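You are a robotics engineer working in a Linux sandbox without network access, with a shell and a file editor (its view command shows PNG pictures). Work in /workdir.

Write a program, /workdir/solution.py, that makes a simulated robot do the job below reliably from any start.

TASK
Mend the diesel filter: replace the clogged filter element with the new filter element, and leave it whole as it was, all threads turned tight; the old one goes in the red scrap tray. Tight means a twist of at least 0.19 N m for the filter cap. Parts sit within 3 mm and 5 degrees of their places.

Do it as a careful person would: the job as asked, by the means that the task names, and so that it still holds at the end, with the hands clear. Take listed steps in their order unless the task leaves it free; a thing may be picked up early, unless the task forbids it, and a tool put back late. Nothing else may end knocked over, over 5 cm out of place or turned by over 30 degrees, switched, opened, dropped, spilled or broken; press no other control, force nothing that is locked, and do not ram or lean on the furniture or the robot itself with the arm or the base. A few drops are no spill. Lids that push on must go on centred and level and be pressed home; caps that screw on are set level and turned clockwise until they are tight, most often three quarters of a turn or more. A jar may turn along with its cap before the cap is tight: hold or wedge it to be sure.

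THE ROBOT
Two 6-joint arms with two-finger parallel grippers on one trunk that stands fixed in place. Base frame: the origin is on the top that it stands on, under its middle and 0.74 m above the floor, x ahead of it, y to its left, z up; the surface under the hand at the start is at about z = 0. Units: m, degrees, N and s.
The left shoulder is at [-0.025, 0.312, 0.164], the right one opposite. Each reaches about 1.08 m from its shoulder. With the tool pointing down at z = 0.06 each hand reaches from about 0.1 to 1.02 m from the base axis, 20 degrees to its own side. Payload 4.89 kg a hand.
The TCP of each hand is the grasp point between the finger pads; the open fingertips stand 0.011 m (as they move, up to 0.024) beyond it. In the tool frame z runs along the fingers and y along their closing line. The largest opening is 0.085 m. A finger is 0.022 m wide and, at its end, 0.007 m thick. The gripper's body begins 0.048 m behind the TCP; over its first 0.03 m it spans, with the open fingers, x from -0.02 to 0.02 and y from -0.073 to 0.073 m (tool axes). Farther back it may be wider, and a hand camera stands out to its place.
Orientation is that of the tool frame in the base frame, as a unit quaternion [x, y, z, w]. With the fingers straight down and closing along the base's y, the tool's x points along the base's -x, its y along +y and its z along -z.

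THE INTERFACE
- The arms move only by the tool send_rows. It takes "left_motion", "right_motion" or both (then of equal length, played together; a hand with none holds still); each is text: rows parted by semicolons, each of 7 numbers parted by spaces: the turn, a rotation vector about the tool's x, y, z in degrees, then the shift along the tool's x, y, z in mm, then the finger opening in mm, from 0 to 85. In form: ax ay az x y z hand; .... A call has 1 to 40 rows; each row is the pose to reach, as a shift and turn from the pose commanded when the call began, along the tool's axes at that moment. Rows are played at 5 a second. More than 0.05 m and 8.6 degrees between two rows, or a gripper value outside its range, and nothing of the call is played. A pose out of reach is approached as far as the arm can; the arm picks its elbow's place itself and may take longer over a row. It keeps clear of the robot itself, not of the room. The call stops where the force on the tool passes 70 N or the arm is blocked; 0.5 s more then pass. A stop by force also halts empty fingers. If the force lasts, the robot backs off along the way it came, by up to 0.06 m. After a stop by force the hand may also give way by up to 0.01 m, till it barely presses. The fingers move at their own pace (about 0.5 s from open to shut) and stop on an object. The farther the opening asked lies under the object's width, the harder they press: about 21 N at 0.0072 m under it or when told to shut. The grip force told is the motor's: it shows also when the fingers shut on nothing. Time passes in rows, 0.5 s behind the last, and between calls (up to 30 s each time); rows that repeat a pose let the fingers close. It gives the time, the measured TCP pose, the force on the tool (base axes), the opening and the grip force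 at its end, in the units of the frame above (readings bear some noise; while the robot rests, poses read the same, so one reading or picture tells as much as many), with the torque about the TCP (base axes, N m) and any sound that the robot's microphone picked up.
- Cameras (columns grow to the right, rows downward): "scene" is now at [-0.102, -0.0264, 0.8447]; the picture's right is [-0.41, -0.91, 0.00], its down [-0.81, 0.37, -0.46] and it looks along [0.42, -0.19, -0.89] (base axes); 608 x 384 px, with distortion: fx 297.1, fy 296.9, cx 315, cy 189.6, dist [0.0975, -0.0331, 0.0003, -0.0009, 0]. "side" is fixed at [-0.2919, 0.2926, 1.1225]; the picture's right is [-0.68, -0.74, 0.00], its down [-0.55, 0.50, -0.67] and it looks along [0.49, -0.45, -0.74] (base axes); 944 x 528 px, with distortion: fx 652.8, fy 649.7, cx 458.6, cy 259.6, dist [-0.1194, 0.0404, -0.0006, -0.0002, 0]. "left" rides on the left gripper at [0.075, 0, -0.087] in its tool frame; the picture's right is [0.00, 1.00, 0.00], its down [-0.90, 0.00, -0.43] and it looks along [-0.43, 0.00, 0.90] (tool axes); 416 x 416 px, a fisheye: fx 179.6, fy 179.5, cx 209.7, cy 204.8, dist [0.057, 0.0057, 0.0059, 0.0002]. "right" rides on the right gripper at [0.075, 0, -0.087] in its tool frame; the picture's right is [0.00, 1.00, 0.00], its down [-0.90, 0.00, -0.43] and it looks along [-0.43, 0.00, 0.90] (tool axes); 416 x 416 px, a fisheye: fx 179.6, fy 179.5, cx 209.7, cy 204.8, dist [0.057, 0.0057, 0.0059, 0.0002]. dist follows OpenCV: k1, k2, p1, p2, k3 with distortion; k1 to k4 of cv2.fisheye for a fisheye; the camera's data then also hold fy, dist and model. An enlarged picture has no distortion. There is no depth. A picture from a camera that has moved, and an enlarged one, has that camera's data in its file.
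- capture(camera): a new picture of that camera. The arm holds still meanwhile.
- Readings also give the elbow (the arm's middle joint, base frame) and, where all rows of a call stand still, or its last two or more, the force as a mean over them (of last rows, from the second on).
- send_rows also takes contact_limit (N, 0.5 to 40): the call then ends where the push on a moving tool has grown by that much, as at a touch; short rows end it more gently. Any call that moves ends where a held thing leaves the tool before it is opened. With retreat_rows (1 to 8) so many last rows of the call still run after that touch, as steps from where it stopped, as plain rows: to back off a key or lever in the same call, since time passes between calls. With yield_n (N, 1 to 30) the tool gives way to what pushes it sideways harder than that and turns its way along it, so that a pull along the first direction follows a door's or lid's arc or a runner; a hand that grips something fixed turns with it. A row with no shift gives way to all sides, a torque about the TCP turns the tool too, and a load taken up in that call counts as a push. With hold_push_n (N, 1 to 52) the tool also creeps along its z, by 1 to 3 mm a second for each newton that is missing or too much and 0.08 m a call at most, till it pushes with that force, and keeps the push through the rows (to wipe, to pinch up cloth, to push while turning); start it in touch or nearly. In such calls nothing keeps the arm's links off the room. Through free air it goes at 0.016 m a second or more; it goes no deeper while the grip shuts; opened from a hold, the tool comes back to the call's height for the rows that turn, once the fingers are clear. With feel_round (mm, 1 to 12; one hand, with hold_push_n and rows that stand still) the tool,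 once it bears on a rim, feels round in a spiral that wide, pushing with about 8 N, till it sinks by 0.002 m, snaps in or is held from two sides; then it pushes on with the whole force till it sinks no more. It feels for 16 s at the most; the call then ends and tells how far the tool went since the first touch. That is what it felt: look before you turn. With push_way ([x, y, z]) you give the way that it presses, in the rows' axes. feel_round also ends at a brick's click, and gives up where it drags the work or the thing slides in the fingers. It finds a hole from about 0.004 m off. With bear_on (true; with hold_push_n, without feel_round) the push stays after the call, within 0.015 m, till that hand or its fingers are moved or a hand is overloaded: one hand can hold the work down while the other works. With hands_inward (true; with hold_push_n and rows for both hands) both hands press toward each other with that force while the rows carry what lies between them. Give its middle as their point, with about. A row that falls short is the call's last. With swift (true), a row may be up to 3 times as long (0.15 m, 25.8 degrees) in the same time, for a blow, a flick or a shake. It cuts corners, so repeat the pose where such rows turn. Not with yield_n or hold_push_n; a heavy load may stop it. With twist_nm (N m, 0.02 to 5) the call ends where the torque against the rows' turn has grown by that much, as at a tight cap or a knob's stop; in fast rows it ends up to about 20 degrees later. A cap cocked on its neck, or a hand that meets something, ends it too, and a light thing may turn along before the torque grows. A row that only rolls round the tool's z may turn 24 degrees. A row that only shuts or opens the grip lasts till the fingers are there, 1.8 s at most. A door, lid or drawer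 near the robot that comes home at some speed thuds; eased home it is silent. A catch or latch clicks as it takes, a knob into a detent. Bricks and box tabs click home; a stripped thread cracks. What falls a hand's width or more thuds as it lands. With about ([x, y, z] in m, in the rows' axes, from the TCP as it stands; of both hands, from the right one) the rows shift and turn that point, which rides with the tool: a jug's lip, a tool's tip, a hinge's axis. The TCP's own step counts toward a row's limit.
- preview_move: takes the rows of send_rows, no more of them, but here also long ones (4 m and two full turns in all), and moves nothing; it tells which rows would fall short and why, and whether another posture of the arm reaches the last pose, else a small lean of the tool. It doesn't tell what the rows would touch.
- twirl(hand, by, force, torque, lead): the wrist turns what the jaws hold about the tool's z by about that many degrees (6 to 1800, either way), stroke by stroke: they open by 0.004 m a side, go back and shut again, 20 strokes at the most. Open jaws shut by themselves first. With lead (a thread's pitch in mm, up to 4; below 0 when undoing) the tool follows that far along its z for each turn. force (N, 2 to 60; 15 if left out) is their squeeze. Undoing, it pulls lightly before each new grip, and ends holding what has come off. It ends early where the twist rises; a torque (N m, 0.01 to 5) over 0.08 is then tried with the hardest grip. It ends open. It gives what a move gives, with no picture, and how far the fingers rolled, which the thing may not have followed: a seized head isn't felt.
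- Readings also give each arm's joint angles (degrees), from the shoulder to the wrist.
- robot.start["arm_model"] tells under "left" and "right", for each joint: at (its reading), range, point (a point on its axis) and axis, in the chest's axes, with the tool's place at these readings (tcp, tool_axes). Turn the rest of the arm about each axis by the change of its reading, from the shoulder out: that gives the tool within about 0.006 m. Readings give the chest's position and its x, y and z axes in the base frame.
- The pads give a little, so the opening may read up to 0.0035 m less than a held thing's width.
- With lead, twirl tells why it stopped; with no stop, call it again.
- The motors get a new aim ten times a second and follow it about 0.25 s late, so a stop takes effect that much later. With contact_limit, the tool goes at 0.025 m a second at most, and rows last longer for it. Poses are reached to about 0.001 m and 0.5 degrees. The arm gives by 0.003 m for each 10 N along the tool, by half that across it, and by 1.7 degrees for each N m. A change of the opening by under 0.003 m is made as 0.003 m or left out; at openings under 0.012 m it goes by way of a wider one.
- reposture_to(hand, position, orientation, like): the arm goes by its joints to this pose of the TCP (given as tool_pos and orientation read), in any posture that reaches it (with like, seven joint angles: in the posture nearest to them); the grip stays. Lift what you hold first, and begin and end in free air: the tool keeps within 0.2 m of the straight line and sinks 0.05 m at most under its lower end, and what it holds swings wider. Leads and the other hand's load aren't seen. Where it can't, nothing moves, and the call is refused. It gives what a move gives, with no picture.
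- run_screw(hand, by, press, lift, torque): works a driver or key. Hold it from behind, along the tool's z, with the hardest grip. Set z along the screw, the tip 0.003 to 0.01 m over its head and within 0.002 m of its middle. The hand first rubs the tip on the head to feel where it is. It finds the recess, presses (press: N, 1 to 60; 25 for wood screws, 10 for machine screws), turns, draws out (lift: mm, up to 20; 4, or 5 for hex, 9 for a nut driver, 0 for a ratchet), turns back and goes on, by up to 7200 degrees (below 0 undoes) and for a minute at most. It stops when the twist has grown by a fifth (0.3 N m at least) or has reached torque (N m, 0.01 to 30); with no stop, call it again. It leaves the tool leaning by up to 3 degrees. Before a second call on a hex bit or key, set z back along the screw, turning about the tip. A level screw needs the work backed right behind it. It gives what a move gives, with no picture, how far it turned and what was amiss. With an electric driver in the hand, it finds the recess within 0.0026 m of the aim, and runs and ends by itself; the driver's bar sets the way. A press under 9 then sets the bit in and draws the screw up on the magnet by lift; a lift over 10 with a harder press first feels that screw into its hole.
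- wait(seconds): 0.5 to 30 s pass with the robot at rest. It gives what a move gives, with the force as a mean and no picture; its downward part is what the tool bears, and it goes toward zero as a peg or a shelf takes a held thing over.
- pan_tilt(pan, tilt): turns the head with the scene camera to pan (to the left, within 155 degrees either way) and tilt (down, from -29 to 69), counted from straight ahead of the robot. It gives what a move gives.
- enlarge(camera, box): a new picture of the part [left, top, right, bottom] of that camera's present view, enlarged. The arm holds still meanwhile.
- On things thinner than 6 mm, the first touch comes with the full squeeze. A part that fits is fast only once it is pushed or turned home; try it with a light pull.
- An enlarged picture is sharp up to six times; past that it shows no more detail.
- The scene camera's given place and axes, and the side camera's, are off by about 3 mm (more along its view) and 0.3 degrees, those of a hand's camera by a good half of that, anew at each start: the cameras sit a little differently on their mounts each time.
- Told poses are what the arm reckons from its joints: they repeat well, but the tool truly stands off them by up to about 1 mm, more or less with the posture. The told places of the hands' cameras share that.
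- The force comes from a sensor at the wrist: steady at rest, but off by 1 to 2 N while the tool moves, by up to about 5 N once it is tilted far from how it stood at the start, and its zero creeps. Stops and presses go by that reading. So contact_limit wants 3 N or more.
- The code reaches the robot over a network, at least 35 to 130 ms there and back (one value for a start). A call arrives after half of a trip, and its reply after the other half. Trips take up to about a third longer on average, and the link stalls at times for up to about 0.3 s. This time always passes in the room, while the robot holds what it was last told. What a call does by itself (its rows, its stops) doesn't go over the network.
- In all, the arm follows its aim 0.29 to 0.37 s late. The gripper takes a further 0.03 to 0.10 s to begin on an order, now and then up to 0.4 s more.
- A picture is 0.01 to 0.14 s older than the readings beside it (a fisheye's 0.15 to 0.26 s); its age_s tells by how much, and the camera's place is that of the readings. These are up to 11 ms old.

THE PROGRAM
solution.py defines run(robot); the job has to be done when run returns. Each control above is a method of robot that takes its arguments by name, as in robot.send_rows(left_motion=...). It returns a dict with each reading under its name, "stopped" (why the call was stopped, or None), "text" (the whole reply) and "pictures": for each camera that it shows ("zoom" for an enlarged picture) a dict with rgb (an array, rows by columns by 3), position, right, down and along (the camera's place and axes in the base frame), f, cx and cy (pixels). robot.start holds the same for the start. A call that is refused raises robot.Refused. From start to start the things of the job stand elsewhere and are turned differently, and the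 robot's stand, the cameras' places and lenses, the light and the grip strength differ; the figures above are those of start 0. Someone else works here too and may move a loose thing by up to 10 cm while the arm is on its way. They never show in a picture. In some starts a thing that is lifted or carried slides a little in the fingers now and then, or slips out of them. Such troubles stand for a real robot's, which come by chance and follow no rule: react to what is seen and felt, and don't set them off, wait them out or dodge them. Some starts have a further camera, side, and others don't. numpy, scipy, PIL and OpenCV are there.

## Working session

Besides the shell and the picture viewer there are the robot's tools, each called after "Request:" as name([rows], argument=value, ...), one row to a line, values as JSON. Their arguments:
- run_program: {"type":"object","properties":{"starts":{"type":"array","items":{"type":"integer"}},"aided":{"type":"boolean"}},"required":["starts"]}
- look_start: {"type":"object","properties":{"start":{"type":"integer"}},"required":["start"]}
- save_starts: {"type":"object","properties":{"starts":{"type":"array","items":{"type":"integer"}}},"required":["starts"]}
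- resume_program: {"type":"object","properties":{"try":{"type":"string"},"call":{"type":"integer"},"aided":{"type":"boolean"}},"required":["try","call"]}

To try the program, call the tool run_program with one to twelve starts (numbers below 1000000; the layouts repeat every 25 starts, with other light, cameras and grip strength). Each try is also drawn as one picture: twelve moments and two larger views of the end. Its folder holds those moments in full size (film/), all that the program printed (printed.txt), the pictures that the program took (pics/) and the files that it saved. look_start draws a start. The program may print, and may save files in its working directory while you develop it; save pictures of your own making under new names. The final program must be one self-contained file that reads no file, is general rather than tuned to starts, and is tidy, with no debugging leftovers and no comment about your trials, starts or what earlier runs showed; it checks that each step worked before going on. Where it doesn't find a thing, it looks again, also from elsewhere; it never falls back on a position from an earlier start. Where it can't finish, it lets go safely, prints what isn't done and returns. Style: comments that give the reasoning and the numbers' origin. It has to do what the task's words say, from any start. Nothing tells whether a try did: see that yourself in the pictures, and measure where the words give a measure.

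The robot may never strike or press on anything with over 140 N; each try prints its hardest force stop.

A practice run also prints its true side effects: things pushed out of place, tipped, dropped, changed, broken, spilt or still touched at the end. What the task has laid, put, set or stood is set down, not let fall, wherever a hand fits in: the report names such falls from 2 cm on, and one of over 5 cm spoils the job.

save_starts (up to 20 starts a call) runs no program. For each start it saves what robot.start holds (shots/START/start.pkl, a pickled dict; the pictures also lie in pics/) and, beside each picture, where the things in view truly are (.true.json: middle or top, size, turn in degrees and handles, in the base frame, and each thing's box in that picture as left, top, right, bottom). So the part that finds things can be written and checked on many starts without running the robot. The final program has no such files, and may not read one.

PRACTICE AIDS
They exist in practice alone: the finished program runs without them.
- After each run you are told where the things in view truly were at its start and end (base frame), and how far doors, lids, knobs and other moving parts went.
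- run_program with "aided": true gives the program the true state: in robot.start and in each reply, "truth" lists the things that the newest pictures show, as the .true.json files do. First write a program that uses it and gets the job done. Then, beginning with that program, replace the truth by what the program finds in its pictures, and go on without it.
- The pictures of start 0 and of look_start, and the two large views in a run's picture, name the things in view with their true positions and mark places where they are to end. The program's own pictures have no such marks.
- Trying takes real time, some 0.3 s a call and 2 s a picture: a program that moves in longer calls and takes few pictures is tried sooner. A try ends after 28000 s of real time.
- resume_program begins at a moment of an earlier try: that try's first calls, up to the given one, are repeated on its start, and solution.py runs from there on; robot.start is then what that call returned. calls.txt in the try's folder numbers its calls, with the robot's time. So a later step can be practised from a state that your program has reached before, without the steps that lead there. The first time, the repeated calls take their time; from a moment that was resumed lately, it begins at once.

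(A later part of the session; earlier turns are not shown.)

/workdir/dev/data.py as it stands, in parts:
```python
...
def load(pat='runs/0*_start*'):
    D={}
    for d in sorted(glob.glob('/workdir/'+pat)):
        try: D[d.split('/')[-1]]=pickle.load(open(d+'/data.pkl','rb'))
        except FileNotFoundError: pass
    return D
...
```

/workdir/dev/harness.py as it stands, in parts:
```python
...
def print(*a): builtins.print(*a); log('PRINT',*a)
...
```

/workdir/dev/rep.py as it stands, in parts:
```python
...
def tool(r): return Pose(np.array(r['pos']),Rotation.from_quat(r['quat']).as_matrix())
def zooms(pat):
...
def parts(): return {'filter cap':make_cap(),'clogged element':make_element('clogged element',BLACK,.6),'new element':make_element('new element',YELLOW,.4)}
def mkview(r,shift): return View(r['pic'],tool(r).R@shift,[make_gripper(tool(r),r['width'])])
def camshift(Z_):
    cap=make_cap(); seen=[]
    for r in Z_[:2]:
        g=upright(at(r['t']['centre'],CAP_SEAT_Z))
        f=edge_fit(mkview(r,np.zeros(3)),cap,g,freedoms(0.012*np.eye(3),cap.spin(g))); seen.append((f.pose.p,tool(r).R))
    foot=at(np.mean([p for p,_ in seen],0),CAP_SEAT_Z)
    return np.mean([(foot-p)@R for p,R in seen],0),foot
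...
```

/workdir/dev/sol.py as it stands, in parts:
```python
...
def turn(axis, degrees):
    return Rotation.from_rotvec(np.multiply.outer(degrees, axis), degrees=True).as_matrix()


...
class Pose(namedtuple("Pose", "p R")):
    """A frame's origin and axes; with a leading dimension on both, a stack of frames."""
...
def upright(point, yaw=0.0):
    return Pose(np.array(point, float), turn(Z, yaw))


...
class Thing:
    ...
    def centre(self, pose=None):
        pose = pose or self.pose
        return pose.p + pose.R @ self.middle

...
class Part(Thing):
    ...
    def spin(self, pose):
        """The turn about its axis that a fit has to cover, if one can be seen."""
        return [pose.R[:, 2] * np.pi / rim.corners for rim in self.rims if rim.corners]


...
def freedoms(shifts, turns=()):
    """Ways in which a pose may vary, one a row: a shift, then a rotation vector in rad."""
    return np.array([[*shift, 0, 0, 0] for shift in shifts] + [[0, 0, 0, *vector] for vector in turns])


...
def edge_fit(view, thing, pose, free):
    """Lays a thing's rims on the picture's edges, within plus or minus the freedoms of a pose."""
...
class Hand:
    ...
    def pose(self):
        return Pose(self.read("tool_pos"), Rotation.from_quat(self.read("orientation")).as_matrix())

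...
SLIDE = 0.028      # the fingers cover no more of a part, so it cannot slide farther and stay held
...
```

```bash
cd /workdir && cat src/c_vision.py src/d_hand.py
```

```text
# ---------------------------------------------------------------------------------------------
# Seeing. A guess at a thing's pose is judged by drawing it into the picture: by colours in the
# wide picture, which finds it, and by edges in an enlarged one, which measures it.
# ---------------------------------------------------------------------------------------------

FISHEYE_FIELD = 1.1                                # rad from its axis; beyond is the black border
BENCH_LOW, BENCH_HIGH = (0.0, -0.6), (0.66, 0.42)  # the grey-green top in front of the robot

Found = namedtuple("Found", "score pose")


def ramp(value, zero, one):
    return np.clip((value - zero) / (one - zero), 0, 1)


def best_of(found):
    return max(found, key=lambda one: one.score)


def sample(image, pixels):
    """The image's values at a table of pixels; zero outside it."""
    parts = np.array_split(pixels.astype(np.float32), 1 + len(pixels) // 30000)   # OpenCV's limit
    return np.concatenate([cv2.remap(image, part, None, cv2.INTER_LINEAR) for part in parts])


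def on_bench(points):
    return np.all((points[..., :2] >= BENCH_LOW) & (points[..., :2] <= BENCH_HIGH), -1)


def bench_grid(step):
    xs, ys = (np.arange(low, high, step) for low, high in zip(BENCH_LOW, BENCH_HIGH))
    return np.array(list(itertools.product(xs, ys, [0.0])))


class View:
    """One picture with its camera; things are the others that may show in it."""

    def __init__(self, picture, shift, things):
        self.picture, self.things = picture, things
        self.origin = np.array(picture["position"]) + shift
        self.axes = np.stack([picture[axis] for axis in ("right", "down", "along")], 1)
        self.rgb = picture["rgb"].astype(np.float32)

    def pixels(self, rays):
        """Column and row for directions from the camera; far outside for those out of its field."""
        camera = self.picture
        local = rays @ self.axes
        off = np.hypot(local[..., :1], local[..., 1:2]) + 1e-12
        angle = np.arctan2(off, local[..., 2:])
        if camera.get("model") == "fisheye":
            radius = angle * np.polyval([*camera["dist"][::-1], 1], angle ** 2)
        else:
            radius = np.tan(angle)
        radius = np.where(angle < FISHEYE_FIELD, radius, 10)
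        focal = camera["f"], camera.get("fy", camera["f"])
        return local[..., :2] * (radius / off) * focal + (camera["cx"], camera["cy"])

    def backdrop(self, rays, without=None):
        """Depth and colour that the known things give along the rays."""
        depth, colour = cast([], self.origin, rays)
        directions = unit(rays)
        for thing in self.things:
            if thing.pose is None or thing is without:
                continue
            way = thing.centre() - self.origin
            near = (directions @ way) ** 2 > way @ way - 1.5 * thing.radius ** 2
            its_depth, its_colour = thing.cast(thing.pose, self.origin, rays[near])
            colour[near] = np.where(its_depth < depth[near], its_colour, colour[near])
            depth[near] = np.minimum(depth[near], its_depth)
        return depth, colour

    @cached_property
    def colours(self):
        """How well each pixel fits each colour, from 0 to 1.

        Exposure and colour cast vary, so all is told against the bench in the same picture. In
        logarithms, the bench keeps its red/green within 0.03, black and white things have 0.09
        more of it even where they glare, the tray 1.6; new pleats have 1.0 more of green/blue.
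        """
        logs = np.log(cv2.GaussianBlur(self.rgb, (0, 0), 0.7) + 8)
        rays = bench_grid(0.02)[None] - self.origin
        seen = sample(logs, self.pixels(rays))
        logs = logs - np.median(seen[seen.any(-1) & (self.backdrop(rays)[1] == BENCH)], 0)
        light, redder, yellower = logs.mean(2), logs[..., 0] - logs[..., 1], logs[..., 1] - logs[..., 2]
        red, yellow = ramp(redder, 0.4, 0.8), ramp(yellower, 0.3, 0.6)
        plain = (1 - red) * (1 - yellow)
        burnt_out = ramp(self.rgb[..., 1], 235, 248)
        bench = plain * ramp(redder, 0.065, 0.035) * ramp(light, -0.85, -0.55) * (1 - burnt_out)
        black = (plain - bench) * ramp(light, 0.3, -0.3)
        paper = (plain - bench) * ramp(light, -1.5, 0) * ramp(yellower, 0.12, 0.06)
        return np.dstack([bench, black, yellow * (1 - red), red * (1 - yellow), paper, np.ones_like(paper)])


def colour_fit(views, thing, count, poses):
    """From 0 to 1 for each pose: all the thing's colours show, and they end at its outline.

    A fan of count rays covers the thing and a margin round it. Its parts are multiplied, so
    neither a large dark patch nor a picture printed on the white leaflet passes for it.
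    """
    k = np.arange(count) + 0.5
    fan = 1.2 * thing.radius * np.sqrt(k / count) * np.exp(2.39996j * k)   # golden angle: even spread
    own = sorted({solid.colour for solid in thing.solids} - {OTHER})
    fits, counts = np.zeros((2, len(own) + 1, len(poses.p)))
    for view in views:
        way = thing.centre(poses) - view.origin
        across = unit(np.cross(way, view.axes[:, 1]))
        rays = (way[:, None] + across[:, None] * fan.real[:, None]
                + unit(np.cross(way, across))[:, None] * fan.imag[:, None])
        depth, colour = thing.cast(poses, view.origin, rays)
        back_depth, back_colour = view.backdrop(rays, thing)
        shows = depth < back_depth
        seen = sample(view.colours, view.pixels(rays))
        fit = np.take_along_axis(seen, np.where(shows, colour, back_colour)[..., None], -1)[..., 0]
        # Only the bench and the tray are backgrounds against which a colour proves anything.
        telling = np.isin(back_colour, (BENCH, RED)) & (seen[..., OTHER] > 0.99)
        parts = np.array([shows & (colour == c) for c in own] + [~shows]) & telling
        fits += (parts * fit).sum(-1)
        counts += parts.sum(-1)
    few = 0.01 * count   # a part that hardly shows counts neither for nor against
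    return ((fits + few) / (counts + few)).prod(0) * ramp(counts[:-1].sum(0), 0, 0.15 * count)


def freedoms(shifts, turns=()):
    """Ways in which a pose may vary, one a row: a shift, then a rotation vector in rad."""
    return np.array([[*shift, 0, 0, 0] for shift in shifts] + [[0, 0, 0, *vector] for vector in turns])


def varied(thing, pose, moves):
    """A stack of poses, one for each move; turns are about the thing's centre."""
    R = Rotation.from_rotvec(moves[:, 3:]).as_matrix() @ pose.R
    return Pose(thing.centre(pose) + moves[:, :3] - R @ thing.middle, R)


def climb(score, thing, pose, free, halvings):
    """Pattern search from a pose, with steps that are halved so often. Gives (score, pose)."""
    moves = np.array(list(itertools.product((0, -1, 1), repeat=len(free)))) @ free
    for size in 0.5 ** np.arange(halvings + 1):
        for _ in range(10):
            poses = varied(thing, pose, moves * size)
            scores = score(poses)
            pose = poses.pick(np.argmax(scores))
            if np.argmax(scores) == 0:
                break
    return Found(scores.max(), pose)


def search(views, thing, rests, spots):
    """The best fit of a thing that rests in one of these ways near one of these spots."""
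    poses = Pose(np.concatenate([spots + rest.p for rest in rests]),
                 np.repeat([rest.R for rest in rests], len(spots), 0))
    for count, keep in ((30, 600), (200, 4)):   # a sparse fan weeds out the bare bench quickly
        poses = poses.pick(np.argsort(-colour_fit(views, thing, count, poses))[:keep])
    free = freedoms([X * thing.radius, Y * thing.radius], [Z] if len(rests) > 1 else []) / 8
    score = partial(colour_fit, views, thing, 900)
    return best_of(climb(score, thing, poses.pick(k), free, 3) for k in range(len(poses.p)))


class Rims:
    """The stretches of a thing's rims that the camera sees near a pose, and the picture's edges."""

    def __init__(self, view, thing, pose, blur):
        self.view, self.thing = view, thing
        angles = np.arange(blur, 360, 2 * blur)
        points, beside = (np.concatenate([rim.points(angles + ahead) for rim in thing.rims]) for ahead in (0, 0.1))
        rays = pose.outward(points) - view.origin
        # The points lie at depth 1 along their rays; whatever comes earlier hides them.
        shows = np.minimum(thing.cast(pose, view.origin, rays)[0], view.backdrop(rays, thing)[0]) > 0.995
        self.points, self.beside = points[shows], beside[shows]
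        smooth, level = (cv2.GaussianBlur(view.rgb + 30, (0, 0), sigma) for sigma in (blur, 4 * blur))
        self.slopes = [slope * blur / level for slope in np.gradient(smooth, axis=(1, 0))]

    def drawn(self, poses):
        """Pixels of the points, and the rims' normals there."""
        pixels, beside = (self.view.pixels(poses.outward(points) - self.view.origin)
                          for points in (self.points, self.beside))
        return pixels, unit(beside - pixels)[..., ::-1] * (1, -1)

    def score(self, poses):
        """From 0 to 1. It levels off above a step of about 8 % in brightness, so that many edges
        in the right direction count for more than a few strong ones."""
        pixels, normals = self.drawn(poses)
        across, down = (sample(slope, pixels) for slope in self.slopes)
        along_normal = np.linalg.norm(across * normals[..., :1] + down * normals[..., 1:], axis=-1)
        return (along_normal / (np.sqrt((across ** 2 + down ** 2).sum(-1)) + 0.03)).mean(-1)

    def settle(self, pose, free, step):
        """Climbs with the freedoms remixed so that each moves the rims by about step pixels:
        a shift along the line of sight hardly shows, and would stall the search."""
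        pixels, normals = self.drawn(pose)
        moved = ((self.drawn(varied(self.thing, pose, free / 100))[0] - pixels) * normals).sum(-1) * 100
        squares, mixes = np.linalg.eigh(moved @ moved.T / len(pixels))
        return climb(self.score, self.thing, pose, step * (mixes / np.sqrt(squares + 4)).T @ free, 2)


def edge_fit(view, thing, pose, free):
    """Lays a thing's rims on the picture's edges, within plus or minus the freedoms of a pose."""
    poses = varied(thing, pose, (2 * qmc.Halton(len(free), scramble=False).random(5000) - 1) @ free)
    for blur, step in ((3.5, 3.0), (1.4, 0.8)):   # pixels: first wide and rough, then fine
        rims = Rims(view, thing, pose, blur)
        if len(rims.points) < 15:
            return Found(0.0, pose)
        found = [rims.settle(poses.pick(k), free, step) for k in np.argsort(-rims.score(poses))[:6]]
        poses, pose = Pose(*map(np.array, zip(*(one.pose for one in found)))), best_of(found).pose
    return best_of(found)


# ---------------------------------------------------------------------------------------------
# Moving. The fingers always close along a level line, so a stance of five numbers tells a tool
# pose: x, y, z, the yaw (0: camera toward the robot; not wrapped, as the last joint has stops)
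# and the lean about the closing line (above 0: the camera on the upper side).
# ---------------------------------------------------------------------------------------------

OPEN = 0.085
ROW_SHIFT, ROW_TURN = 0.035, 7.5   # a row may have 0.05 m and 8.6 degrees
ROLL = 150                         # used of the last joint's 175 degrees either way
ARM_REACH = 0.808                  # upper arm and forearm, 0.817 m, just short of straight

# Balls (x, y, z, radius in the tool frame) that cover the fingers, the body and the camera.
HAND_BALLS = np.array(
    [(0, side * y, z, radius) for side in (-1, 1)
     for y, z, radius in ((0.044, 0.003, 0.012), (0.048, -0.02, 0.014), (0.053, -0.05, 0.022))]
    + [(0, 0, z, 0.047) for z in (-0.1, -0.14, -0.18)] + [(0.08, 0, -0.103, 0.028), (-0.045, 0, -0.12, 0.028)])


class Unfinished(Exception):
    """The job cannot go on."""


class Mishap(Exception):
    """A move went wrong in a way that a new look and a new try can mend."""


def stance(point, yaw, lean=0.0):
    return np.array([*point, yaw, lean], float)


def tool_pose(stances):
    return Pose(stances[..., :3], turn(Z, stances[..., 3]) @ turn(Y, 180 + stances[..., 4]))


def raised(stances, z):
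    """The same stances, at that height at least."""
    return np.maximum(stances, [-np.inf, -np.inf, z, -np.inf, -np.inf])


def lowered(stances, by):
    return stances - [0, 0, by, 0, 0]


def steps(corners, shift):
    """Stances along straight lines through the corners, the first one left out."""
    lines = []
    for start, end in zip(corners, corners[1:]):
        way = end - start
        count = int(np.ceil(max(np.linalg.norm(way[:3]) / shift, np.linalg.norm(way[3:]) / ROW_TURN)))
        lines.append(np.linspace(start, end, count + 1)[1:])
    return np.concatenate(lines + [corners[-1][None]])


class Hand:
    def __init__(self, robot, side):
        self.robot, self.side, self.reading = robot, side, robot.start
        self.opening = OPEN
        model = robot.start["arm_model"][side]
        self.base = np.add(robot.start["chest position"], model["point"][0])
        self.sense = model["axis"][0][2]   # the two arms count their joints opposite ways

    def read(self, name):
        return np.array(self.reading[f"{self.side}_{name}"])

    @property
    def pose(self):
        return Pose(self.read("tool_pos"), Rotation.from_quat(self.read("orientation")).as_matrix())

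    @property
    def stance(self):
        (p, R), joints = self.pose, self.read("joint angles")
        about = self.sense * (joints[0] - joints[-1])
        return stance(p, about + wrap(bearing(R[:, 1]) - 90 - about), np.degrees(np.arcsin(R[2, 0])))

    def wrist(self, stances):
        """The places of the three wrist joints, and the bearing of the arm's upright plane.

        From the arm model: the first lies 0.242 m behind the TCP and 0.134 m beside that plane,
        the second 0.1 m farther, square to the tool, the third across in the plane itself.
        """
        along = tool_pose(stances).R[..., 2]
        first = stances[..., :3] - 0.242 * along
        x, y, _ = np.moveaxis(first - self.base, -1, 0)
        plane = np.degrees(np.arctan2(y, x) + np.arcsin(np.minimum(0.134 / np.hypot(x, y), 1)))
        across = turn(Z, plane) @ Y
        second = first + 0.1 * unit(np.cross(across, along))
        return np.stack([first, second, second + 0.134 * across], -2), plane

    def middle_yaw(self, point):
        """The yaw at which the last joint is in the middle of its range."""
        return self.wrist(stance(point, 0))[1]

    def reaches(self, stances):
        joints, plane = self.wrist(stances)
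        stretch = np.linalg.norm(joints[..., 2, :] - self.base, axis=-1)
        return (stretch > 0.2) & (stretch < ARM_REACH) & (np.abs(stances[..., 3] - plane) < ROLL + 15)

    def send(self, moves, **stops):
        """Plays rows of a turn (degrees) and a shift (m). True if the call was stopped."""
        rows = [[*move[:3], *np.multiply(move[3:], 1000), self.opening * 1000] for move in moves]
        text = "; ".join(" ".join(f"{number:.3f}" for number in row) for row in rows)
        self.reading = self.robot.send_rows(**{f"{self.side}_motion": text}, **stops)
        return self.reading["stopped"] is not None

    def go(self, *corners, shift=ROW_SHIFT, **stops):
        """Goes straight through the stances. True if it was stopped on the way."""
        path = steps([self.stance, *corners], shift)
        for part in np.array_split(path, -(-len(path) // 23)):   # 23 rows stay under half a turn
            here, there = self.pose, tool_pose(part)
            turns = Rotation.from_matrix(here.R.T @ there.R).as_rotvec(degrees=True)
            if self.send(np.hstack([turns, here.inward(there.p)]), **stops):
                return True
        return False

    def feel(self, goal, newtons, **how):
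        """Goes slowly (0.02 m/s) toward a stance. True if it touched something."""
        return self.go(goal, shift=0.004, contact_limit=newtons, **how)

    def grip(self, opening):
        self.opening = min(opening, OPEN)
        self.send(np.zeros((3, 6)))

    def screw(self, degrees, per_row, pitch=PITCH, **stops):
        """Rolls about the tool's axis, clockwise from above, and follows the cap's thread."""
        angles = np.linspace(0, degrees, max(int(np.ceil(abs(degrees) / per_row)), 1) + 1)[1:]
        return self.send([[0, 0, angle, 0, 0, pitch * angle / 360] for angle in angles], **stops)
```

```bash
cd /workdir && cat src/e_bench.py
```

```text
# ---------------------------------------------------------------------------------------------
# Finding, taking and putting things with the left hand and its camera.
# ---------------------------------------------------------------------------------------------

TRIES = 6
HIGH_Z = 0.38      # TCP well over the leaflet (0.265 m), the tallest thing about
SLIDE = 0.028      # the fingers cover no more of a part, so it cannot slide farther and stay held
CARRY_Z = 0.115 + SLIDE   # foot of a carried part: over the top of a seated element
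ROOM = 0.02        # wanted between the hand and other things

# From any two neighbours among these the camera sees most of the bench, and from different sides.
STATIONS = [stance((0.36, 0.05, HIGH_Z), 0), stance((0.25, -0.22, 0.36), 0), stance((0.42, -0.15, 0.36), -90),
            stance((0.2, 0.0, 0.33), -150), stance((0.42, 0.15, 0.36), 45)]


class Worker:
    def __init__(self, robot):
        self.robot, self.hand, self.other_hand = robot, Hand(robot, "left"), Hand(robot, "right")
        self.housing, self.cap, self.tray, self.leaflet = make_housing(), make_cap(), make_tray(), make_leaflet()
        self.old = make_element("clogged element", BLACK, found_at=0.62)
        self.new = make_element("new element", YELLOW, found_at=0.38)
        self.things = [self.housing, self.cap, self.old, self.new, self.tray, self.leaflet,
                       make_trunk([self.hand.base, self.other_hand.base])]
        self.first_view, self.first_pose = View(robot.start["pictures"]["left"], 0, []), self.hand.pose
        self.camera_shift = np.zeros(3)   # true less told place of the camera, in the tool frame
        self.stations = itertools.cycle(STATIONS)
        self.overview = []                # the latest pictures from the stations
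        self.held = self.in_hand = None   # the part in the fingers, and its pose in the tool frame

    # ----- looking

    def view(self, picture):
        gripper = make_gripper(self.hand.pose, self.hand.read("gripper_width"))
        return View(picture, self.hand.pose.R @ self.camera_shift, [*self.things, gripper])

    def look(self):
        return self.view(self.robot.capture(camera="left")["pictures"]["left"])

    def look_closely(self, point, radius=0.062):
        ray = (self.first_pose @ self.hand.pose.inverse()).outward(point[None])[0] - self.first_view.origin
        middle = self.first_view.pixels(ray)
        half = radius * self.first_view.picture["f"] / np.linalg.norm(ray)
        box = [int(edge) for edge in (*(middle - half), *(middle + half))]
        return self.view(self.robot.enlarge(camera="left", box=box)["pictures"]["zoom"])

    def in_tray(self, points):
        return np.all(np.abs(self.tray.pose.inward(points)[..., :2]) < TRAY_INSIDE, -1)

    def in_housing(self, part):
        return apart(part.pose.p, self.housing.pose.p) < 0.02

    def find(self, views, thing, within=np.inf):
        """Looks for a thing in wide pictures, within that distance of where it was."""
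        spots = bench_grid(thing.radius / 4)
        if thing.pose:
            spots = spots[apart(spots.T, thing.centre()) < within]
        if isinstance(thing, Part) and self.tray.pose:
            spots[self.in_tray(spots), 2] = TRAY_FLOOR_Z
        found = search(views, thing, thing.rests, spots)
        if isinstance(thing, Part):
            found = best_of([found, search(views, thing, thing.fallen, spots)])
        if found.score >= thing.found_at:
            thing.pose = found.pose
        return found.score >= thing.found_at

    def survey(self, *things):
        """Looks over the whole bench, from one station after another, till the things are found."""
        missing, self.overview = things, []
        for _ in range(len(STATIONS) + 1):
            self.travel(next(self.stations))
            self.overview = [*self.overview[-1:], self.look()]
            if len(self.overview) == 2:
                missing = [thing for thing in missing if not self.find(self.overview, thing)]
                if missing in ([], [self.leaflet]):
                    return
        raise Unfinished("not found: " + ", ".join(thing.name for thing in missing))

    def measure(self, part, guess, ranges, tilts=()):
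        """Refines a guess at a part's pose in an enlarged picture. False if it isn't there."""
        view = self.look_closely(part.centre(guess))
        found = edge_fit(view, part, guess, freedoms(ranges, [*tilts, *part.spin(guess)]))
        there = found.score >= part.sharp_at and np.linalg.norm(part.centre(found.pose) - part.centre(guess)) < 0.025
        if there:
            part.pose = found.pose
        return there

    def hover(self, point):
        """Brings the open hand 0.05 m over a point, from where the camera sees what is under it."""
        self.travel(self.choose([stance(point + 0.05 * Z, yaw, lean)
                                 for yaw in self.yaws(point) for lean in (0, -20, 20)]))

    def locate(self, part):
        """Goes over a part and measures where it is now, wherever it has been moved or has fallen."""
        axis = self.housing.pose.p
        if apart(part.centre(), axis) < 0.05:
            self.hover(at(axis, part.housing_z[1] + part.size[2]))
            if self.measure(part, upright(at(axis, np.mean(part.housing_z))), np.diag([0.004, 0.004, 0.008])):
                return
            if not self.find([self.look()], part, within=0.2):
                self.survey(part)
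        for _ in range(2 * TRIES):
            expected = part.centre()
            self.hover(at(expected, part.size[2]))
            if not self.find([self.look()], part, within=0.15):
                self.survey(part)
                continue
            moved = apart(part.centre(), expected)
            if moved < 0.015 and part.pose.tilt() < 45 and self.measure(part, part.pose, [0.008 * X, 0.008 * Y]):
                return
            if moved < 0.003:   # a fallen part has stopped rolling when two pictures agree
                return
        raise Unfinished(f"the {part.name} could not be located")

    def check_hold(self):
        """Sees how the part sits in the fingers now: it can slide down between the pads and swing
        about their closing line. True if it sits well enough to be fitted to the housing."""
        part, tool = self.held, self.hand.pose
        x, y, z = tool.R.T
        guess = part.pose.shifted(-SLIDE / 3 * Z)
        if not self.measure(part, guess, [0.01 * x, 0.001 * y, 0.6 * SLIDE * z], tilts=[0.3 * y]):
            return False
        seen = tool.inverse() @ part.pose
        self.in_hand = Pose(seen.p * (1, 0, 1), seen.R)   # the fingers centre it better than the camera
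        part.pose = tool @ self.in_hand
        slide = self.in_hand.inverse().p[2] - part.grip_height
        return slide < SLIDE / 2 and abs(self.upright_lean()) < 10   # else a fingertip meets the housing

    # ----- getting about

    def clearance(self, stances, ignore=None):
        """The least distance of the hand and wrist from the bench and the known things."""
        centres = np.concatenate([tool_pose(stances).outward(HAND_BALLS[:, :3]), self.hand.wrist(stances)[0]], -2)
        return (self.gaps(centres, ignore) - [*HAND_BALLS[:, 3], 0.06, 0.06, 0.06]).min(-1)

    def gaps(self, points, ignore=None):
        others = [thing for thing in self.things if thing.pose and thing not in (self.held, ignore)]
        return np.min([points[..., 2], *(thing.distance(points) for thing in others)], 0)

    def yaws(self, point):
        return self.hand.middle_yaw(point) + np.arange(-ROLL, ROLL + 1, 10)

    def merits(self, stances, ignore=None):
        """Room counts most, up to 1.5 ROOM; then an upright tool; then a short turn."""
        room = np.min([self.clearance(lowered(stances, -up), ignore) for up in (0, 0.03, 0.06)], 0)
        effort = 7e-4 * np.abs(stances[:, 4]) + 2e-5 * np.abs(stances[:, 3] - self.hand.stance[3])
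        merits = np.where(self.hand.reaches(stances) & (room > 0), np.minimum(room, 1.5 * ROOM) - effort, -np.inf)
        if not np.isfinite(merits).any():
            raise Unfinished(f"the hand cannot get to {stances[0, :3].round(2)}")
        return merits

    def choose(self, stances):
        return stances[np.argmax(self.merits(np.array(stances)))]

    def travel(self, goal):
        """Goes to a stance by the first route that has room: straight, arched, or up, across
        and down; if need be it turns the hand out over the middle of the bench."""
        start = self.hand.stance
        middle = (start + goal) / 2
        routes = [[goal]]
        for z in max(start[2], goal[2]) + np.array([0, 0.04, 0.08, 0.14, 0.25]):
            up, down = raised(start, z), raised(goal, z)
            turning = [stance((0.25, middle[1], z), *end[3:]) for end in (start, goal)]
            routes += [[raised(middle, z), goal], [up, down, goal], [up, *turning, down, goal]]
        rooms = []
        for route in routes:
            path = steps([start, *route], 0.01)
            room = self.clearance(path)
            if self.held:
                foot = Rim(self.held.size[0] / 2, 0).points(np.arange(0, 360, 30))
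                room = np.minimum(room, self.gaps(tool_pose(path).outward(self.in_hand.outward(foot))).min(-1))
            wanted = min(ROOM, room[0] - 0.003, room[-1] - 0.003)
            rooms.append(min(room.min() - wanted, 0) if self.hand.reaches(path).all() else -np.inf)
            if rooms[-1] == 0:
                break
        if max(rooms) < -ROOM:
            raise Unfinished(f"no free way to {goal[:3].round(2)}")
        stopped = self.hand.go(*routes[np.argmax(rooms)])
        self.check_grip()
        if stopped:
            raise Mishap(f"the arm was stopped on its way ({self.hand.reading['stopped']})")

    def rise(self, z):
        """Straight up to that height, or as near as the arm reaches."""
        path = steps([self.hand.stance, raised(self.hand.stance, z)], 0.005)
        self.hand.go(path[max(self.hand.reaches(path).sum() - 1, 0)], shift=0.015)
        self.check_grip()

    # ----- taking and putting

    def grip(self, part):
        """Asks for 15 mm less than the part's width: the full squeeze, and a loss shows plainly."""
        self.hand.grip(part.grip_width - 0.015)
        self.held, self.in_hand = part, self.hand.pose.inverse() @ part.pose
        self.check_grip()

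    def check_grip(self):
        part = self.held
        if part:
            part.pose = self.hand.pose @ self.in_hand
            if abs(self.hand.read("gripper_width") - part.grip_width) > 0.006:
                self.held = None
                raise Mishap(f"the {part.name} is not in the fingers")

    def release(self):
        self.held = None
        self.hand.grip(OPEN)

    def grasps(self, part):
        """Pairs of a stance that takes the part and the part's pose as that stance takes it."""
        pose = part.pose
        if pose.tilt() < 45:
            point = pose.p + part.grip_height * Z
            leans = [0] if self.in_housing(part) else [0, -25, 25]
            return [(stance(point, yaw, lean), pose) for yaw in self.yaws(point) for lean in leans]
        # A fallen part is taken aslant from its top end, a little off its middle so that this end
        # clears the gripper's body; leaning as far the other way then stands it up.
        flipped = pose @ Pose(2 * part.middle, turn(Y, 180))
        return [(stance(part.centre() + 0.01 * way.R[:, 2] + 0.004 * Z, bearing(way.R[:, 2]) + yaw, lean), way)
                for way in ([pose, flipped] if part.reversible else [pose])
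                for yaw, lean in ((-180, -45), (180, -45), (-360, 45), (0, 45))]

    def reach_for(self, part):
        """Lowers the open fingers round a part that has just been located, and grips it."""
        stances, poses = zip(*self.grasps(part))
        best = np.argmax(self.merits(np.array(stances), ignore=part))
        part.pose = poses[best]
        self.travel(raised(stances[best], part.centre()[2] + part.size[2] / 2 + 0.02))
        if self.hand.feel(stances[best], 6):
            raise Mishap(f"the fingers touched something on their way round the {part.name}")
        self.grip(part)

    def lift(self):
        """Lifts the held part clear of everything. True if it sits well."""
        self.rise(self.hand.pose.p[2] + CARRY_Z - self.held.pose.p[2])
        return self.check_hold()

    def upright_lean(self):
        """The lean of the tool at which the held part is upright."""
        x, _, z = self.in_hand.R[:, 2]
        return np.degrees(np.arctan2(x, -z))

    def holding_at(self, foot, yaw):
        """The stance that has the held part upright with its foot there."""
        goal = stance(foot, yaw, self.upright_lean())
        goal[:3] -= tool_pose(goal).R @ self.in_hand.p
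        return goal

    def carry_over(self, places, z):
        """Brings the held part's foot to the height z over the first of the places that suits the
        hand. Gives that place and the hand's yaw."""
        options = [(place, yaw, rank) for rank, place in enumerate(places) for yaw in self.yaws(place)]
        if not options:
            raise Unfinished(f"there is no free place for the {self.held.name}")
        down = np.array([self.holding_at(place, yaw) for place, yaw, _ in options])
        over = np.array([self.holding_at(at(place, z), yaw) for place, yaw, _ in options])
        best = np.argmax(self.merits(down) + self.hand.reaches(over) - [1e-4 * rank for *_, rank in options])
        self.travel(over[best])
        return options[best][:2]

    def put(self, places, over_z, fitting=False):
        """Sets the held part down by feel, from the height over_z. False, and still holding it,
        if it did not get down."""
        part = self.held
        place, yaw = self.carry_over(places, over_z)
        if not self.check_hold() and fitting:
            return False
        self.travel(self.holding_at(at(place, over_z - 0.015), yaw))
        goal, give = self.holding_at(place, yaw), {}
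        for _ in range(TRIES):
            # It aims 5 mm deeper, as the arm gives by 2 mm before the touch is felt.
            touched = self.hand.feel(lowered(goal, 0.005), 5, **give)
            self.check_grip()
            if part.pose.p[2] > place[2] + 0.004:
                self.check_hold()
            if touched and part.pose.p[2] < place[2] + 0.004:
                self.release()
                self.rise(place[2] + part.size[2] + 0.05)
                return True
            if touched and not fitting:
                break
            # An element has under 1 mm of play on the standpipe; where it rubs, the hand gives way.
            goal = lowered(self.hand.stance, max(part.pose.p[2] - place[2], 0))
            give = {"yield_n": 2} if fitting else {}
        self.lift()
        return False

    def free_places(self):
        """Places on bare bench in easy reach, the best first: near, and with so much room that a
        thing which is moved by 0.1 m still stands clear of them."""
        spots = bench_grid(0.03)
        around = spots[:, None] + np.concatenate([Rim(r, 0).points(np.arange(0, 360, 45)) for r in (0.025, 0.06)])
        bare = np.max([sample(view.colours, view.pixels(around - view.origin))[..., BENCH]
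                       for view in self.overview], 0).min(-1) > 0.5
        reach = apart(spots.T, self.hand.base)
        spots = spots[bare & on_bench(around).all(-1) & (reach > 0.38) & (reach < 0.76)]
        room = np.min([thing.distance(spots + z * Z) for thing in self.things if thing.pose and thing is not self.held
                       for z in (0.02, 0.1)], 0)
        return spots[np.argsort(0.1 * apart(spots.T, self.held.pose.p) - np.minimum(room, 0.14))[:3]]

    def set_aside(self):
        """The slow way down begins above the tallest loose part, in case one has been moved there."""
        if not self.put(self.free_places(), over_z=0.115):
            self.survey(*[thing for thing in (self.tray, self.new, self.cap)
                          if thing is not self.held and not self.in_housing(thing)])
            if not self.put(self.free_places(), over_z=0.115):
                raise Unfinished(f"the {self.held.name} could not be set down")
```

```bash
cd /workdir && cat src/f_job.py dev/harness.py dev/build.py dev/x2.py
```

```text
# ---------------------------------------------------------------------------------------------
# The job. Each step looks first, acts only if there is something left to do, and is repeated
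# till a look shows that it is done; so a mishap only means another round.
# ---------------------------------------------------------------------------------------------

TIGHT = 0.19     # N m, from the task
SEAL = 0.15      # N m more than the running thread takes: the cap has met its seal
HOME = 0.45      # N m; squeezing the seal takes up to 0.38, then the cap bears on the housing


class FilterChange(Worker):
    def clear_right_arm(self):
        """Swings the idle arm up and round to the back, which also turns its shoulder away."""
        hand = self.other_hand
        start = raised(hand.stance, HIGH_Z)
        angle, radius = bearing(start[:3] - hand.base), apart(start, hand.base)
        arc = [stance(at(hand.base, start[2]) + turn(Z, a) @ X * r, start[3] + a - angle)
               for a, r in np.linspace((angle, radius), (-140, 0.48), 2 + int(abs(angle + 140) / 4))]
        if hand.go(*arc, shift=0.045):
            raise Unfinished("the right arm was stopped on its way aside")
        self.rise(HIGH_Z)
        return True

    def find_everything(self):
        """The housing's axis is measured from two opposite sides: the mean is free of the camera's
        mounting error, and the difference tells that error."""
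        cap_on = [solid.shifted(CAP_SEAT_Z * Z) for solid in self.cap.solids]
        closed = replace(self.housing, solids=self.housing.solids + cap_on)
        self.things.append(closed)
        self.survey(self.tray, self.leaflet, closed, self.new)
        guess, seen = upright(at(closed.pose.p, CAP_SEAT_Z)), []
        over = at(guess.p, 0.2)
        for yaw in self.hand.middle_yaw(over) + np.array([60, -120]):
            self.travel(stance(over, yaw))
            self.things.remove(closed)
            if self.measure(self.cap, guess, 0.012 * np.eye(3)):
                guess = self.cap.pose
                seen.append((guess.p, self.hand.pose.R))
            self.things.append(closed)
        self.things.remove(closed)
        if len(seen) < 2:
            self.cap.pose = None
            return False
        foot = at(np.mean([p for p, _ in seen], 0), CAP_SEAT_Z)
        self.camera_shift = np.mean([(foot - p) @ R for p, R in seen], 0)
        self.housing.pose, self.cap.pose = Pose(at(foot, 0), closed.pose.R), Pose(foot, guess.R)
        self.old.pose = upright(at(foot, ELEMENT_SEAT_Z))
        return True

    def regrip_cap(self, roll):
        """Takes the cap on the housing's axis, with the last joint at that angle."""
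        grip = at(self.housing.pose.p, self.cap.pose.p[2] + self.cap.grip_height)
        goal = stance(grip, self.hand.middle_yaw(grip) + roll)
        if self.held:
            self.release()
        else:
            self.travel(stance(grip + 0.05 * Z, self.hand.stance[3]))
        self.hand.screw(self.hand.stance[3] - goal[3], per_row=20, pitch=0)
        if self.hand.feel(goal, 6):
            raise Mishap("the fingers touched something on their way round the filter cap")
        self.grip(self.cap)

    def unscrew(self):
        """After each stroke a light pull tells whether the thread still holds: 6 N bend the arm
        by 2 mm, a free cap follows all the way."""
        for _ in range(TRIES + 1):
            self.regrip_cap(-ROLL)
            if self.hand.screw(-2 * ROLL, per_row=20, twist_nm=1.5):
                raise Mishap(f"the cap does not turn ({self.hand.reading['stopped']})")
            self.check_grip()
            before = self.hand.stance
            self.hand.go(raised(before, before[2] + 0.006), shift=0.001, contact_limit=6)
            if self.hand.pose.p[2] > before[2] + 0.004:
                return
        raise Unfinished("the cap does not come off")

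    def take_off_cap(self):
        self.locate(self.cap)
        if self.in_housing(self.cap):
            self.unscrew()
        elif self.in_tray(self.cap.centre()[None]):
            self.reach_for(self.cap)
        else:
            return True
        self.lift()
        self.set_aside()
        return False

    def tray_places(self):
        """Places that leave the element 8 mm from the tray's walls, the middle first."""
        play = TRAY_INSIDE - self.old.size[0] / 2 - 0.008
        offsets = sorted(itertools.product(*np.linspace(-play, play, 5).T, [TRAY_FLOOR_Z]), key=np.linalg.norm)
        return self.tray.pose.outward(np.array(offsets))

    def find_tray(self):
        if not self.find([self.look()], self.tray, within=0.15):
            self.survey(self.tray)

    def scrap_old_element(self):
        self.locate(self.old)
        if not self.in_housing(self.old):
            self.find_tray()
            if self.in_tray(self.old.centre()[None]):
                return True
        self.reach_for(self.old)
        self.lift()
        self.carry_over(self.tray_places(), 0.1)
        self.find_tray()
        if not self.put(self.tray_places(), over_z=0.06):
            self.set_aside()
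        return False

    def fit(self, part):
        """Takes a part from the bench to the housing; if it sits badly in the fingers or does not
        go in, it is stood on the bench for a new grip."""
        self.reach_for(part)
        place = at(self.housing.pose.p, part.housing_z[1])
        if not (self.lift() and self.put([place], over_z=CARRY_Z, fitting=True)):
            self.set_aside()

    def fit_new_element(self):
        self.locate(self.new)
        if self.in_housing(self.new) and self.new.pose.p[2] < ELEMENT_SEAT_Z + 0.005:
            return True
        self.fit(self.new)
        return False

    def screw_on_cap(self):
        self.locate(self.cap)
        if apart(self.cap.pose.p, self.housing.pose.p) > 0.004:
            self.fit(self.cap)
            return False
        twist = self.tighten()
        self.release()
        self.rise(CAP_SEAT_Z + self.cap.size[2] + 0.05)
        self.locate(self.cap)
        if twist > 1.3 * TIGHT and self.in_housing(self.cap) and self.cap.pose.p[2] < CAP_SEAT_Z + 0.003:
            print(f"The cap is home, tightened with {twist:.2f} N m.")
            return True
        self.unscrew()
        self.lift()
        self.set_aside()
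        return False

    def tighten(self):
        """Turns the cap down, and gives the twist that it bears at the end."""
        zero = self.hand.read("moment")[2]
        for stroke in range(TRIES + 1):
            self.regrip_cap(ROLL)
            push = {"hold_push_n": 5} if stroke == 0 else {}   # so that the thread takes
            sealed = self.hand.screw(2 * ROLL, per_row=15, twist_nm=SEAL, **push)
            self.check_grip()
            if sealed or self.hand.read("moment")[2] - zero > SEAL:
                break
        else:
            return 0.0
        if self.hand.read("joint angles")[-1] < 50 - ROLL:
            self.regrip_cap(0)
        # Against the housing each degree adds 0.6 N m, so the rest goes half a degree at a time.
        for _ in range(100):
            self.hand.screw(0.5, per_row=0.5)
            twist = self.hand.read("moment")[2] - zero
            if twist > HOME:
                break
        self.check_grip()
        return twist

    def withdraw(self):
        self.travel(STATIONS[0])
        return True

    def complete(self, step):
        for _ in range(TRIES + 1):
            try:
                if step():
                    return
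            except Mishap as mishap:
                print(f"Trying again: {mishap}.")
                self.let_go()
        raise Unfinished("too many tries")

    def let_go(self):
        """Opens the fingers only where what they hold is borne, and lifts the hand clear."""
        if self.held and self.held.pose.p[2] > (self.held.housing_z[1] if self.in_housing(self.held) else 0) + 0.01:
            try:
                self.set_aside()
            except (Unfinished, Mishap, self.robot.Refused):
                if self.held:
                    self.hand.feel(lowered(self.hand.stance, self.held.pose.p[2] + 0.005), 5)
        self.release()
        self.rise(0.2)


def run(robot):
    job = FilterChange(robot)
    plan = [(job.clear_right_arm, "making room"),
            (job.find_everything, "finding the parts"),
            (job.take_off_cap, "taking off the cap"),
            (job.scrap_old_element, "putting the clogged element in the scrap tray"),
            (job.fit_new_element, "fitting the new element"),
            (job.screw_on_cap, "screwing the cap tight"),
            (job.withdraw, "taking the hand away")]
    for done, (step, _) in enumerate(plan):
        try:
            job.complete(step)
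        except (Unfinished, robot.Refused) as reason:
            print(f"Stopped: {reason}. Not done: {'; '.join(what for _, what in plan[done:])}.")
            with suppress(robot.Refused):
                job.let_go()
            return
    print("The filter is mended.")


# ===== dev harness =====
import builtins, inspect, pickle, time, traceback
np.set_printoptions(precision=4,suppress=True,linewidth=200)
LOG=open('log.txt','w'); TRUTH={}; DATA=[]
NAMES={'filter cap':'filter cap','clogged element':'clogged filter element','new element':'new filter element','scrap tray':'scrap tray'}
def log(*a): builtins.print(*a,file=LOG,flush=True)
def print(*a): builtins.print(*a); log('PRINT',*a)
def who(): return '/'.join(f.function for f in inspect.stack(0)[::-1] if f.function not in ('run','_run','complete','who','call','send','<module>','wrapped','<listcomp>') and f.filename==who.__code__.co_filename)
class Spy:
    def __init__(s,r): s.r=r; s.start=r.start; s.Refused=r.Refused; s.n=0; s.hook=None; s.last=r.start
    def __getattr__(s,name):
        def call(**kw):
            if s.hook: kw=s.hook(name,kw,who()) or kw
            o=getattr(s.r,name)(**kw); s.n+=1
            if name=='send_rows': s.last=o
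            for t in o.get('truth',[]): TRUTH[t['name']]=t
            if name=='send_rows':
                k='left' if 'left_motion' in kw else 'right'; R=Rotation.from_quat(o[k+'_orientation']).as_matrix()
                snd=[x for x in o['text'].split('\n') if 'sound' in x or 'heard' in x or 'thud' in x]
                log(s.n,who(),'t',o['clock'],o[k+'_tool_pos'],'yaw %.0f lean %.1f'%(wrap(bearing(R[:,1])-90),np.degrees(np.arcsin(R[2,0]))),'j7',o[k+'_joint angles'][6],'F',o[k+'_force'],'M',o[k+'_moment'][2],'w',o[k+'_gripper_width'],(o['stopped'] or '')[:110],snd or '')
            elif o.get('pictures'): DATA.append(dict(tag=who(),n=s.n,pic=list(o['pictures'].values())[0],truth=o.get('truth'),pos=s.last['left_tool_pos'],quat=s.last['left_orientation'],width=s.last['left_gripper_width']))
            return o
        return call
def err(thing,pose):
    t=TRUTH.get(NAMES.get(thing.name))
    return ('err %s true tilt %s'%(((thing.centre(pose)-t['centre'])*1000).round(1),t.get('tilt'))) if t and 'centre' in t else ''
def spy_fit(f,label):
    def wrapped(v,thing,*a):
        t0=time.process_time(); r=f(v,thing,*a)
        log('     ',label,who(),'|',thing.name,'%.2f'%r.score,thing.centre(r.pose),'tilt %.1f'%r.pose.tilt(),err(thing,r.pose),'%.1fs'%(time.process_time()-t0)); return r
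    return wrapped
search=spy_fit(search,'SEARCH'); edge_fit=spy_fit(edge_fit,'EDGE')
_run=run
HOOK=None
def run(robot):
    s=Spy(robot)
    if HOOK: s.hook=HOOK(s)
    try: _run(s)
    except Exception: log(traceback.format_exc()); raise
    finally: pickle.dump(DATA,open('pics.pkl','wb'))
import glob,sys
src=''.join(open(f).read() for f in sorted(glob.glob('/workdir/src/*.py')))
open('/workdir/dev/sol.py','w').write(src)
if len(sys.argv)>1:
    extra=''.join(open(f).read() for f in sys.argv[1:] if f!='final')
    open('/workdir/solution.py','w').write(src+extra)

def _run(robot):
    o=robot.preview_move(left_motion='0 0 0 0 0 -10 85'); print({k:v for k,v in o.items() if k!='truth'})
    o=robot.preview_move(left_motion='0 0 0 0 0 -10 85; 0 0 0 0 0 -1000 85'); print({k:v for k,v in o.items() if k!='truth'})
    o=robot.preview_move(left_motion='0 0 100 0 0 -10 85; 0 0 -160 0 0 -10 85; 0 0 -80 0 0 -10 85'); print(o['text'])
    o=robot.preview_move(left_motion='0 0 100 0 0 -10 85; 0 0 200 0 0 -10 85; 0 0 280 0 0 -10 85'); print(o['text'])
    o=robot.preview_move(left_motion='; '.join('0 0 %d 0 0 -10 85'%wrap(a) for a in range(10,290,10))); print(o['text'])
```

```bash
cd /workdir && cat dev/rep.py dev/r3.py dev/x1.py dev/ps.py; ls runs | tail -30; du -sh runs; df -h . | tail -1
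```

```text
import sys,os,glob,pickle,re,time; sys.path.insert(0,'/workdir/dev'); os.system('python3 /workdir/dev/build.py')
from sol import *
import sol
np.set_printoptions(precision=4,suppress=True,linewidth=170)
NAMES={'filter cap':'filter cap','clogged element':'clogged filter element','new element':'new filter element'}
def tool(r): return Pose(np.array(r['pos']),Rotation.from_quat(r['quat']).as_matrix())
def zooms(pat):
    out=[]
    for d in sorted(glob.glob('/workdir/runs/'+pat)):
        try: recs=pickle.load(open(d+'/pics.pkl','rb'))
        except FileNotFoundError: continue
        Z_=[r for r in recs if 'look_closely' in r['tag']]
        L=[]; 
        for l in open(d+'/log.txt'):
            if 'EDGE' in l: L.append(l)
        if 'name' not in Z_[0]:
            for r,l in zip(Z_,L): r['name']=re.search(r'\| (\w+ \w+)',l).group(1)
        for r in Z_:
            r['run']=d.split('/')[-1]
            r['t']=next((t for t in r['truth'] or [] if t['name']==NAMES[r['name']]),None)
        out.append(Z_)
    return out
def parts(): return {'filter cap':make_cap(),'clogged element':make_element('clogged element',BLACK,.6),'new element':make_element('new element',YELLOW,.4)}
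def mkview(r,shift): return View(r['pic'],tool(r).R@shift,[make_gripper(tool(r),r['width'])])
def camshift(Z_):
    cap=make_cap(); seen=[]
    for r in Z_[:2]:
        g=upright(at(r['t']['centre'],CAP_SEAT_Z))
        f=edge_fit(mkview(r,np.zeros(3)),cap,g,freedoms(0.012*np.eye(3),cap.spin(g))); seen.append((f.pose.p,tool(r).R))
    foot=at(np.mean([p for p,_ in seen],0),CAP_SEAT_Z)
    return np.mean([(foot-p)@R for p,R in seen],0),foot
def sheet(ims,cols,f='a'):
    while len(ims)%cols: ims.append(ims[0]*0)
    cv2.imwrite(f'/workdir/view/{f}.png',np.vstack([np.hstack(ims[i:i+cols]) for i in range(0,len(ims),cols)]))
def drawrims(view,thing,pose,size=780,blur=2):
    im=(255*(view.picture['rgb'][...,::-1]/255.)**0.6).astype(np.uint8); sc=size/im.shape[0]; sx=size/im.shape[1]; im=cv2.resize(im,(size,size),interpolation=cv2.INTER_CUBIC)
    for q in Rims(view,thing,pose,blur).drawn(pose)[0]: cv2.circle(im,(int((q[0]+.5)*sx),int((q[1]+.5)*sc)),1,(0,0,255),-1)
    return im
from rep import *
A=pickle.load(open('z14.pkl','rb'))
R=[r for Z_ in A for r in Z_ if 'check_hold' in r['tag'] and r['t']]
rng=np.random.default_rng(0); E={}; t0=time.time()
for r in R:
  for slide in (0,rng.uniform(.005,.027)):
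    th=parts()[r['name']]; c=np.array(r['t']['centre']); x,y,z=tool(r).R.T
    g=upright(c-th.middle+Z*(slide-.012)+x*rng.uniform(-.002,.002),rng.uniform(0,60))
    tilt=0 if slide==0 else rng.uniform(-14,14)
    T=tool(r); Rt=turn(y,tilt); g=Pose(T.p+Rt@(g.p-T.p),Rt@g.R)
    f=edge_fit(mkview(r,r['shift']),th,g,freedoms([.01*x,.001*y,.017*z],[.3*y,*th.spin(g)]))
    e=[*((th.centre(f.pose)-c)@T.R*1000),f.pose.tilt(),f.score]
    if np.abs(e[:3]).max()>2.5 or e[3]>3.5 or e[4]<.72: print(r['run'],r['n'],r['name'],'slide %.3f tilt %.0f'%(slide,tilt),np.round(e,2))
    E.setdefault(r['name'],[]).append(e)
for k,e in sorted(E.items()): print('  ',k,len(e),'mean',np.mean(e,0).round(2),'sd',np.std(e,0).round(2),'min',np.min(e,0)[-1].round(2))
print((time.time()-t0)/len(R)/2)

def _run(robot):
    robot.start.setdefault("arm_model", {"left": {"point": [[-0.025,0.312,0]], "axis": [[0,0,-1]]}})
    h=Hand.__new__(Hand); h.robot=robot; h.side='left'; h.reading=robot.start; h.opening=0.035
    def goto(p,shift=0.004,**k):
        here=h.pose; n=max(int(np.ceil(np.linalg.norm(p-here.p)/shift)),1)
        pts=np.linspace(here.p,p,n+1)[1:]; pts=np.vstack([pts,pts[-1:]])
        rv=Rotation.from_matrix(here.R.T@R0).as_rotvec(degrees=True)
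        return h.send(np.hstack([np.tile(rv,(len(pts),1)),here.inward(pts)]),**k)
    R0=tool_pose(stance([0,0,0],85)).R
    c=np.array([0.31,-0.1802,0])
    for mode in ('again','yield'):
      for d in ([2,0],[3,0],[4,0],[-3,0],[-4,0],[0,3],[0,4],[0,-3],[0,-4]):
        p=c+np.array([*d,0])/1000
        goto(at(c,0.2),0.015); goto(at(p,0.2),0.015)
        zs=[]
        for k in range(5):
            goto(at(p,0.106),contact_limit=5,**({'yield_n':2} if mode=='yield' else {})); p=h.pose.p; zs.append(p[2])
            if p[2]<0.113: break
        F=h.read('force'); o=robot.capture(camera='left'); t=TRUTH['new filter element']
        print(mode,d,np.array(zs),h.pose.p,F,t['centre'],t['tilt'])
        goto(at(h.pose.p,0.2),0.015)
import sys,pickle,cv2,numpy as np
# usage: ps.py run:pattern ...   shows pictures whose tag contains the pattern
ims=[]
for a in sys.argv[1:]:
    run,pat=a.split(':')
    for r in pickle.load(open(f'/workdir/runs/{run}/pics.pkl','rb')):
        if (pat in r['tag']) or str(r['n']) in pat.split(','):
            im=(255*(r['pic']['rgb'][...,::-1]/255.)**0.7).astype(np.uint8); im=cv2.resize(im,(400,400),interpolation=cv2.INTER_AREA)
            cv2.putText(im,f"{run[4:]} {r['n']} "+r['tag'][-34:],(3,14),0,0.42,(0,255,255),1); ims.append(im)
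cols=min(4,len(ims))
while len(ims)%cols: ims.append(ims[0]*0)
cv2.imwrite('/workdir/view/a.png',np.vstack([np.hstack(ims[i:i+cols]) for i in range(0,len(ims),cols)]))
014_start1
014_start12
014_start13
014_start14
014_start19
014_start27
014_start28
014_start30
014_start32
014_start34
014_start5
014_start9
015_start14
016_start14
017_start1
017_start13
017_start14
017_start30
017_start32
017_start35
017_start36
017_start37
017_start38
017_start39
017_start41
017_start42
018_start1
019_start1
020_start14
021_start14
1.8G	runs
/dev/vda        252G  3.4G   78G   5% /
```

```bash
cd /workdir/dev && cp -r ../src src_v2 && cat > r6.py <<'EOF'
from rep import *
import multiprocessing as mp
if not os.path.exists('z17.pkl'):
    A=zooms('017_*')
    for Z_ in A:
        s,foot=camshift(Z_)
        for r in Z_: r['shift']=s
    pickle.dump(A,open('z17.pkl','wb'))
A=pickle.load(open('z14.pkl','rb'))+pickle.load(open('z17.pkl','rb'))
R=[r for Z_ in A for r in Z_ if 'check_hold' in r['tag'] and r['t'] and r['t'].get('tilt',0)<3]
def job(k):
    r=R[k]; rng=np.random.default_rng(k); out=[]
    for case in range(3):
        slide=0 if case==0 else rng.uniform(.003,.026)
        tilt=rng.uniform(-14,14) if case==2 else 0
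        th=parts()[r['name']]; c=np.array(r['t']['centre']); x,y,z=tool(r).R.T
        g=upright(c-th.middle+Z*(slide-SLIDE/3)+x*rng.uniform(-.0015,.0015),rng.uniform(0,60))
        T=tool(r); Rt=turn(y,tilt); g=Pose(T.p+Rt@(g.p-T.p),Rt@g.R)
        v=mkview(r,r['shift']); res=[]
        for play in (0.15,1):
            f=edge_fit(v,th,g,freedoms([.01*x*play,.001*y,.6*SLIDE*Z],[.3*y*play,*th.spin(g)]))
            res.append([*((th.centre(f.pose)-c)@T.R*1000),f.pose.tilt(),f.score])
        out.append((r['run'],r['n'],r['name'],case,np.array(res)))
    return out
with mp.Pool(2) as p: O=sum(p.map(job,range(len(R))),[])
pickle.dump(O,open('o6.pkl','wb'))
bad=lambda e: np.abs(e[:3]).max()>3 or e[3]>4
for case in range(3):
    S=[o for o in O if o[3]==case]
    print('case',case,len(S),'narrow bad',sum(bad(o[4][0]) for o in S),'wide bad',sum(bad(o[4][1]) for o in S),
      [(h,sum(bad(o[4][int(o[4][1,4]-h>o[4][0,4])]) for o in S)) for h in (0,.01,.02,.04)])
for o in O:
    e=o[4][int(o[4][1,4]>o[4][0,4])]
    if bad(e) or e[4]<(.65 if o[2]=='filter cap' else .71): print(o[:4],o[4].round(2).tolist())
EOF
time python3 r6.py
```

```text
Still running in the background as job /tmp/bash_jobs.1000/d67c4afe3ee5 (pid 4603).
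```

```bash
ps aux | grep r6.py | head; ls -la /workdir/dev/*.pkl
```

```text
agent     4634  0.0  0.0   4320  2620 ?        S    03:20   0:00 grep r6.py
-rw-r--r-- 1 agent agent 133776285 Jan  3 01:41 /workdir/dev/z14.pkl
-rw-r--r-- 1 agent agent 127001977 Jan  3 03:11 /workdir/dev/z17.pkl
```

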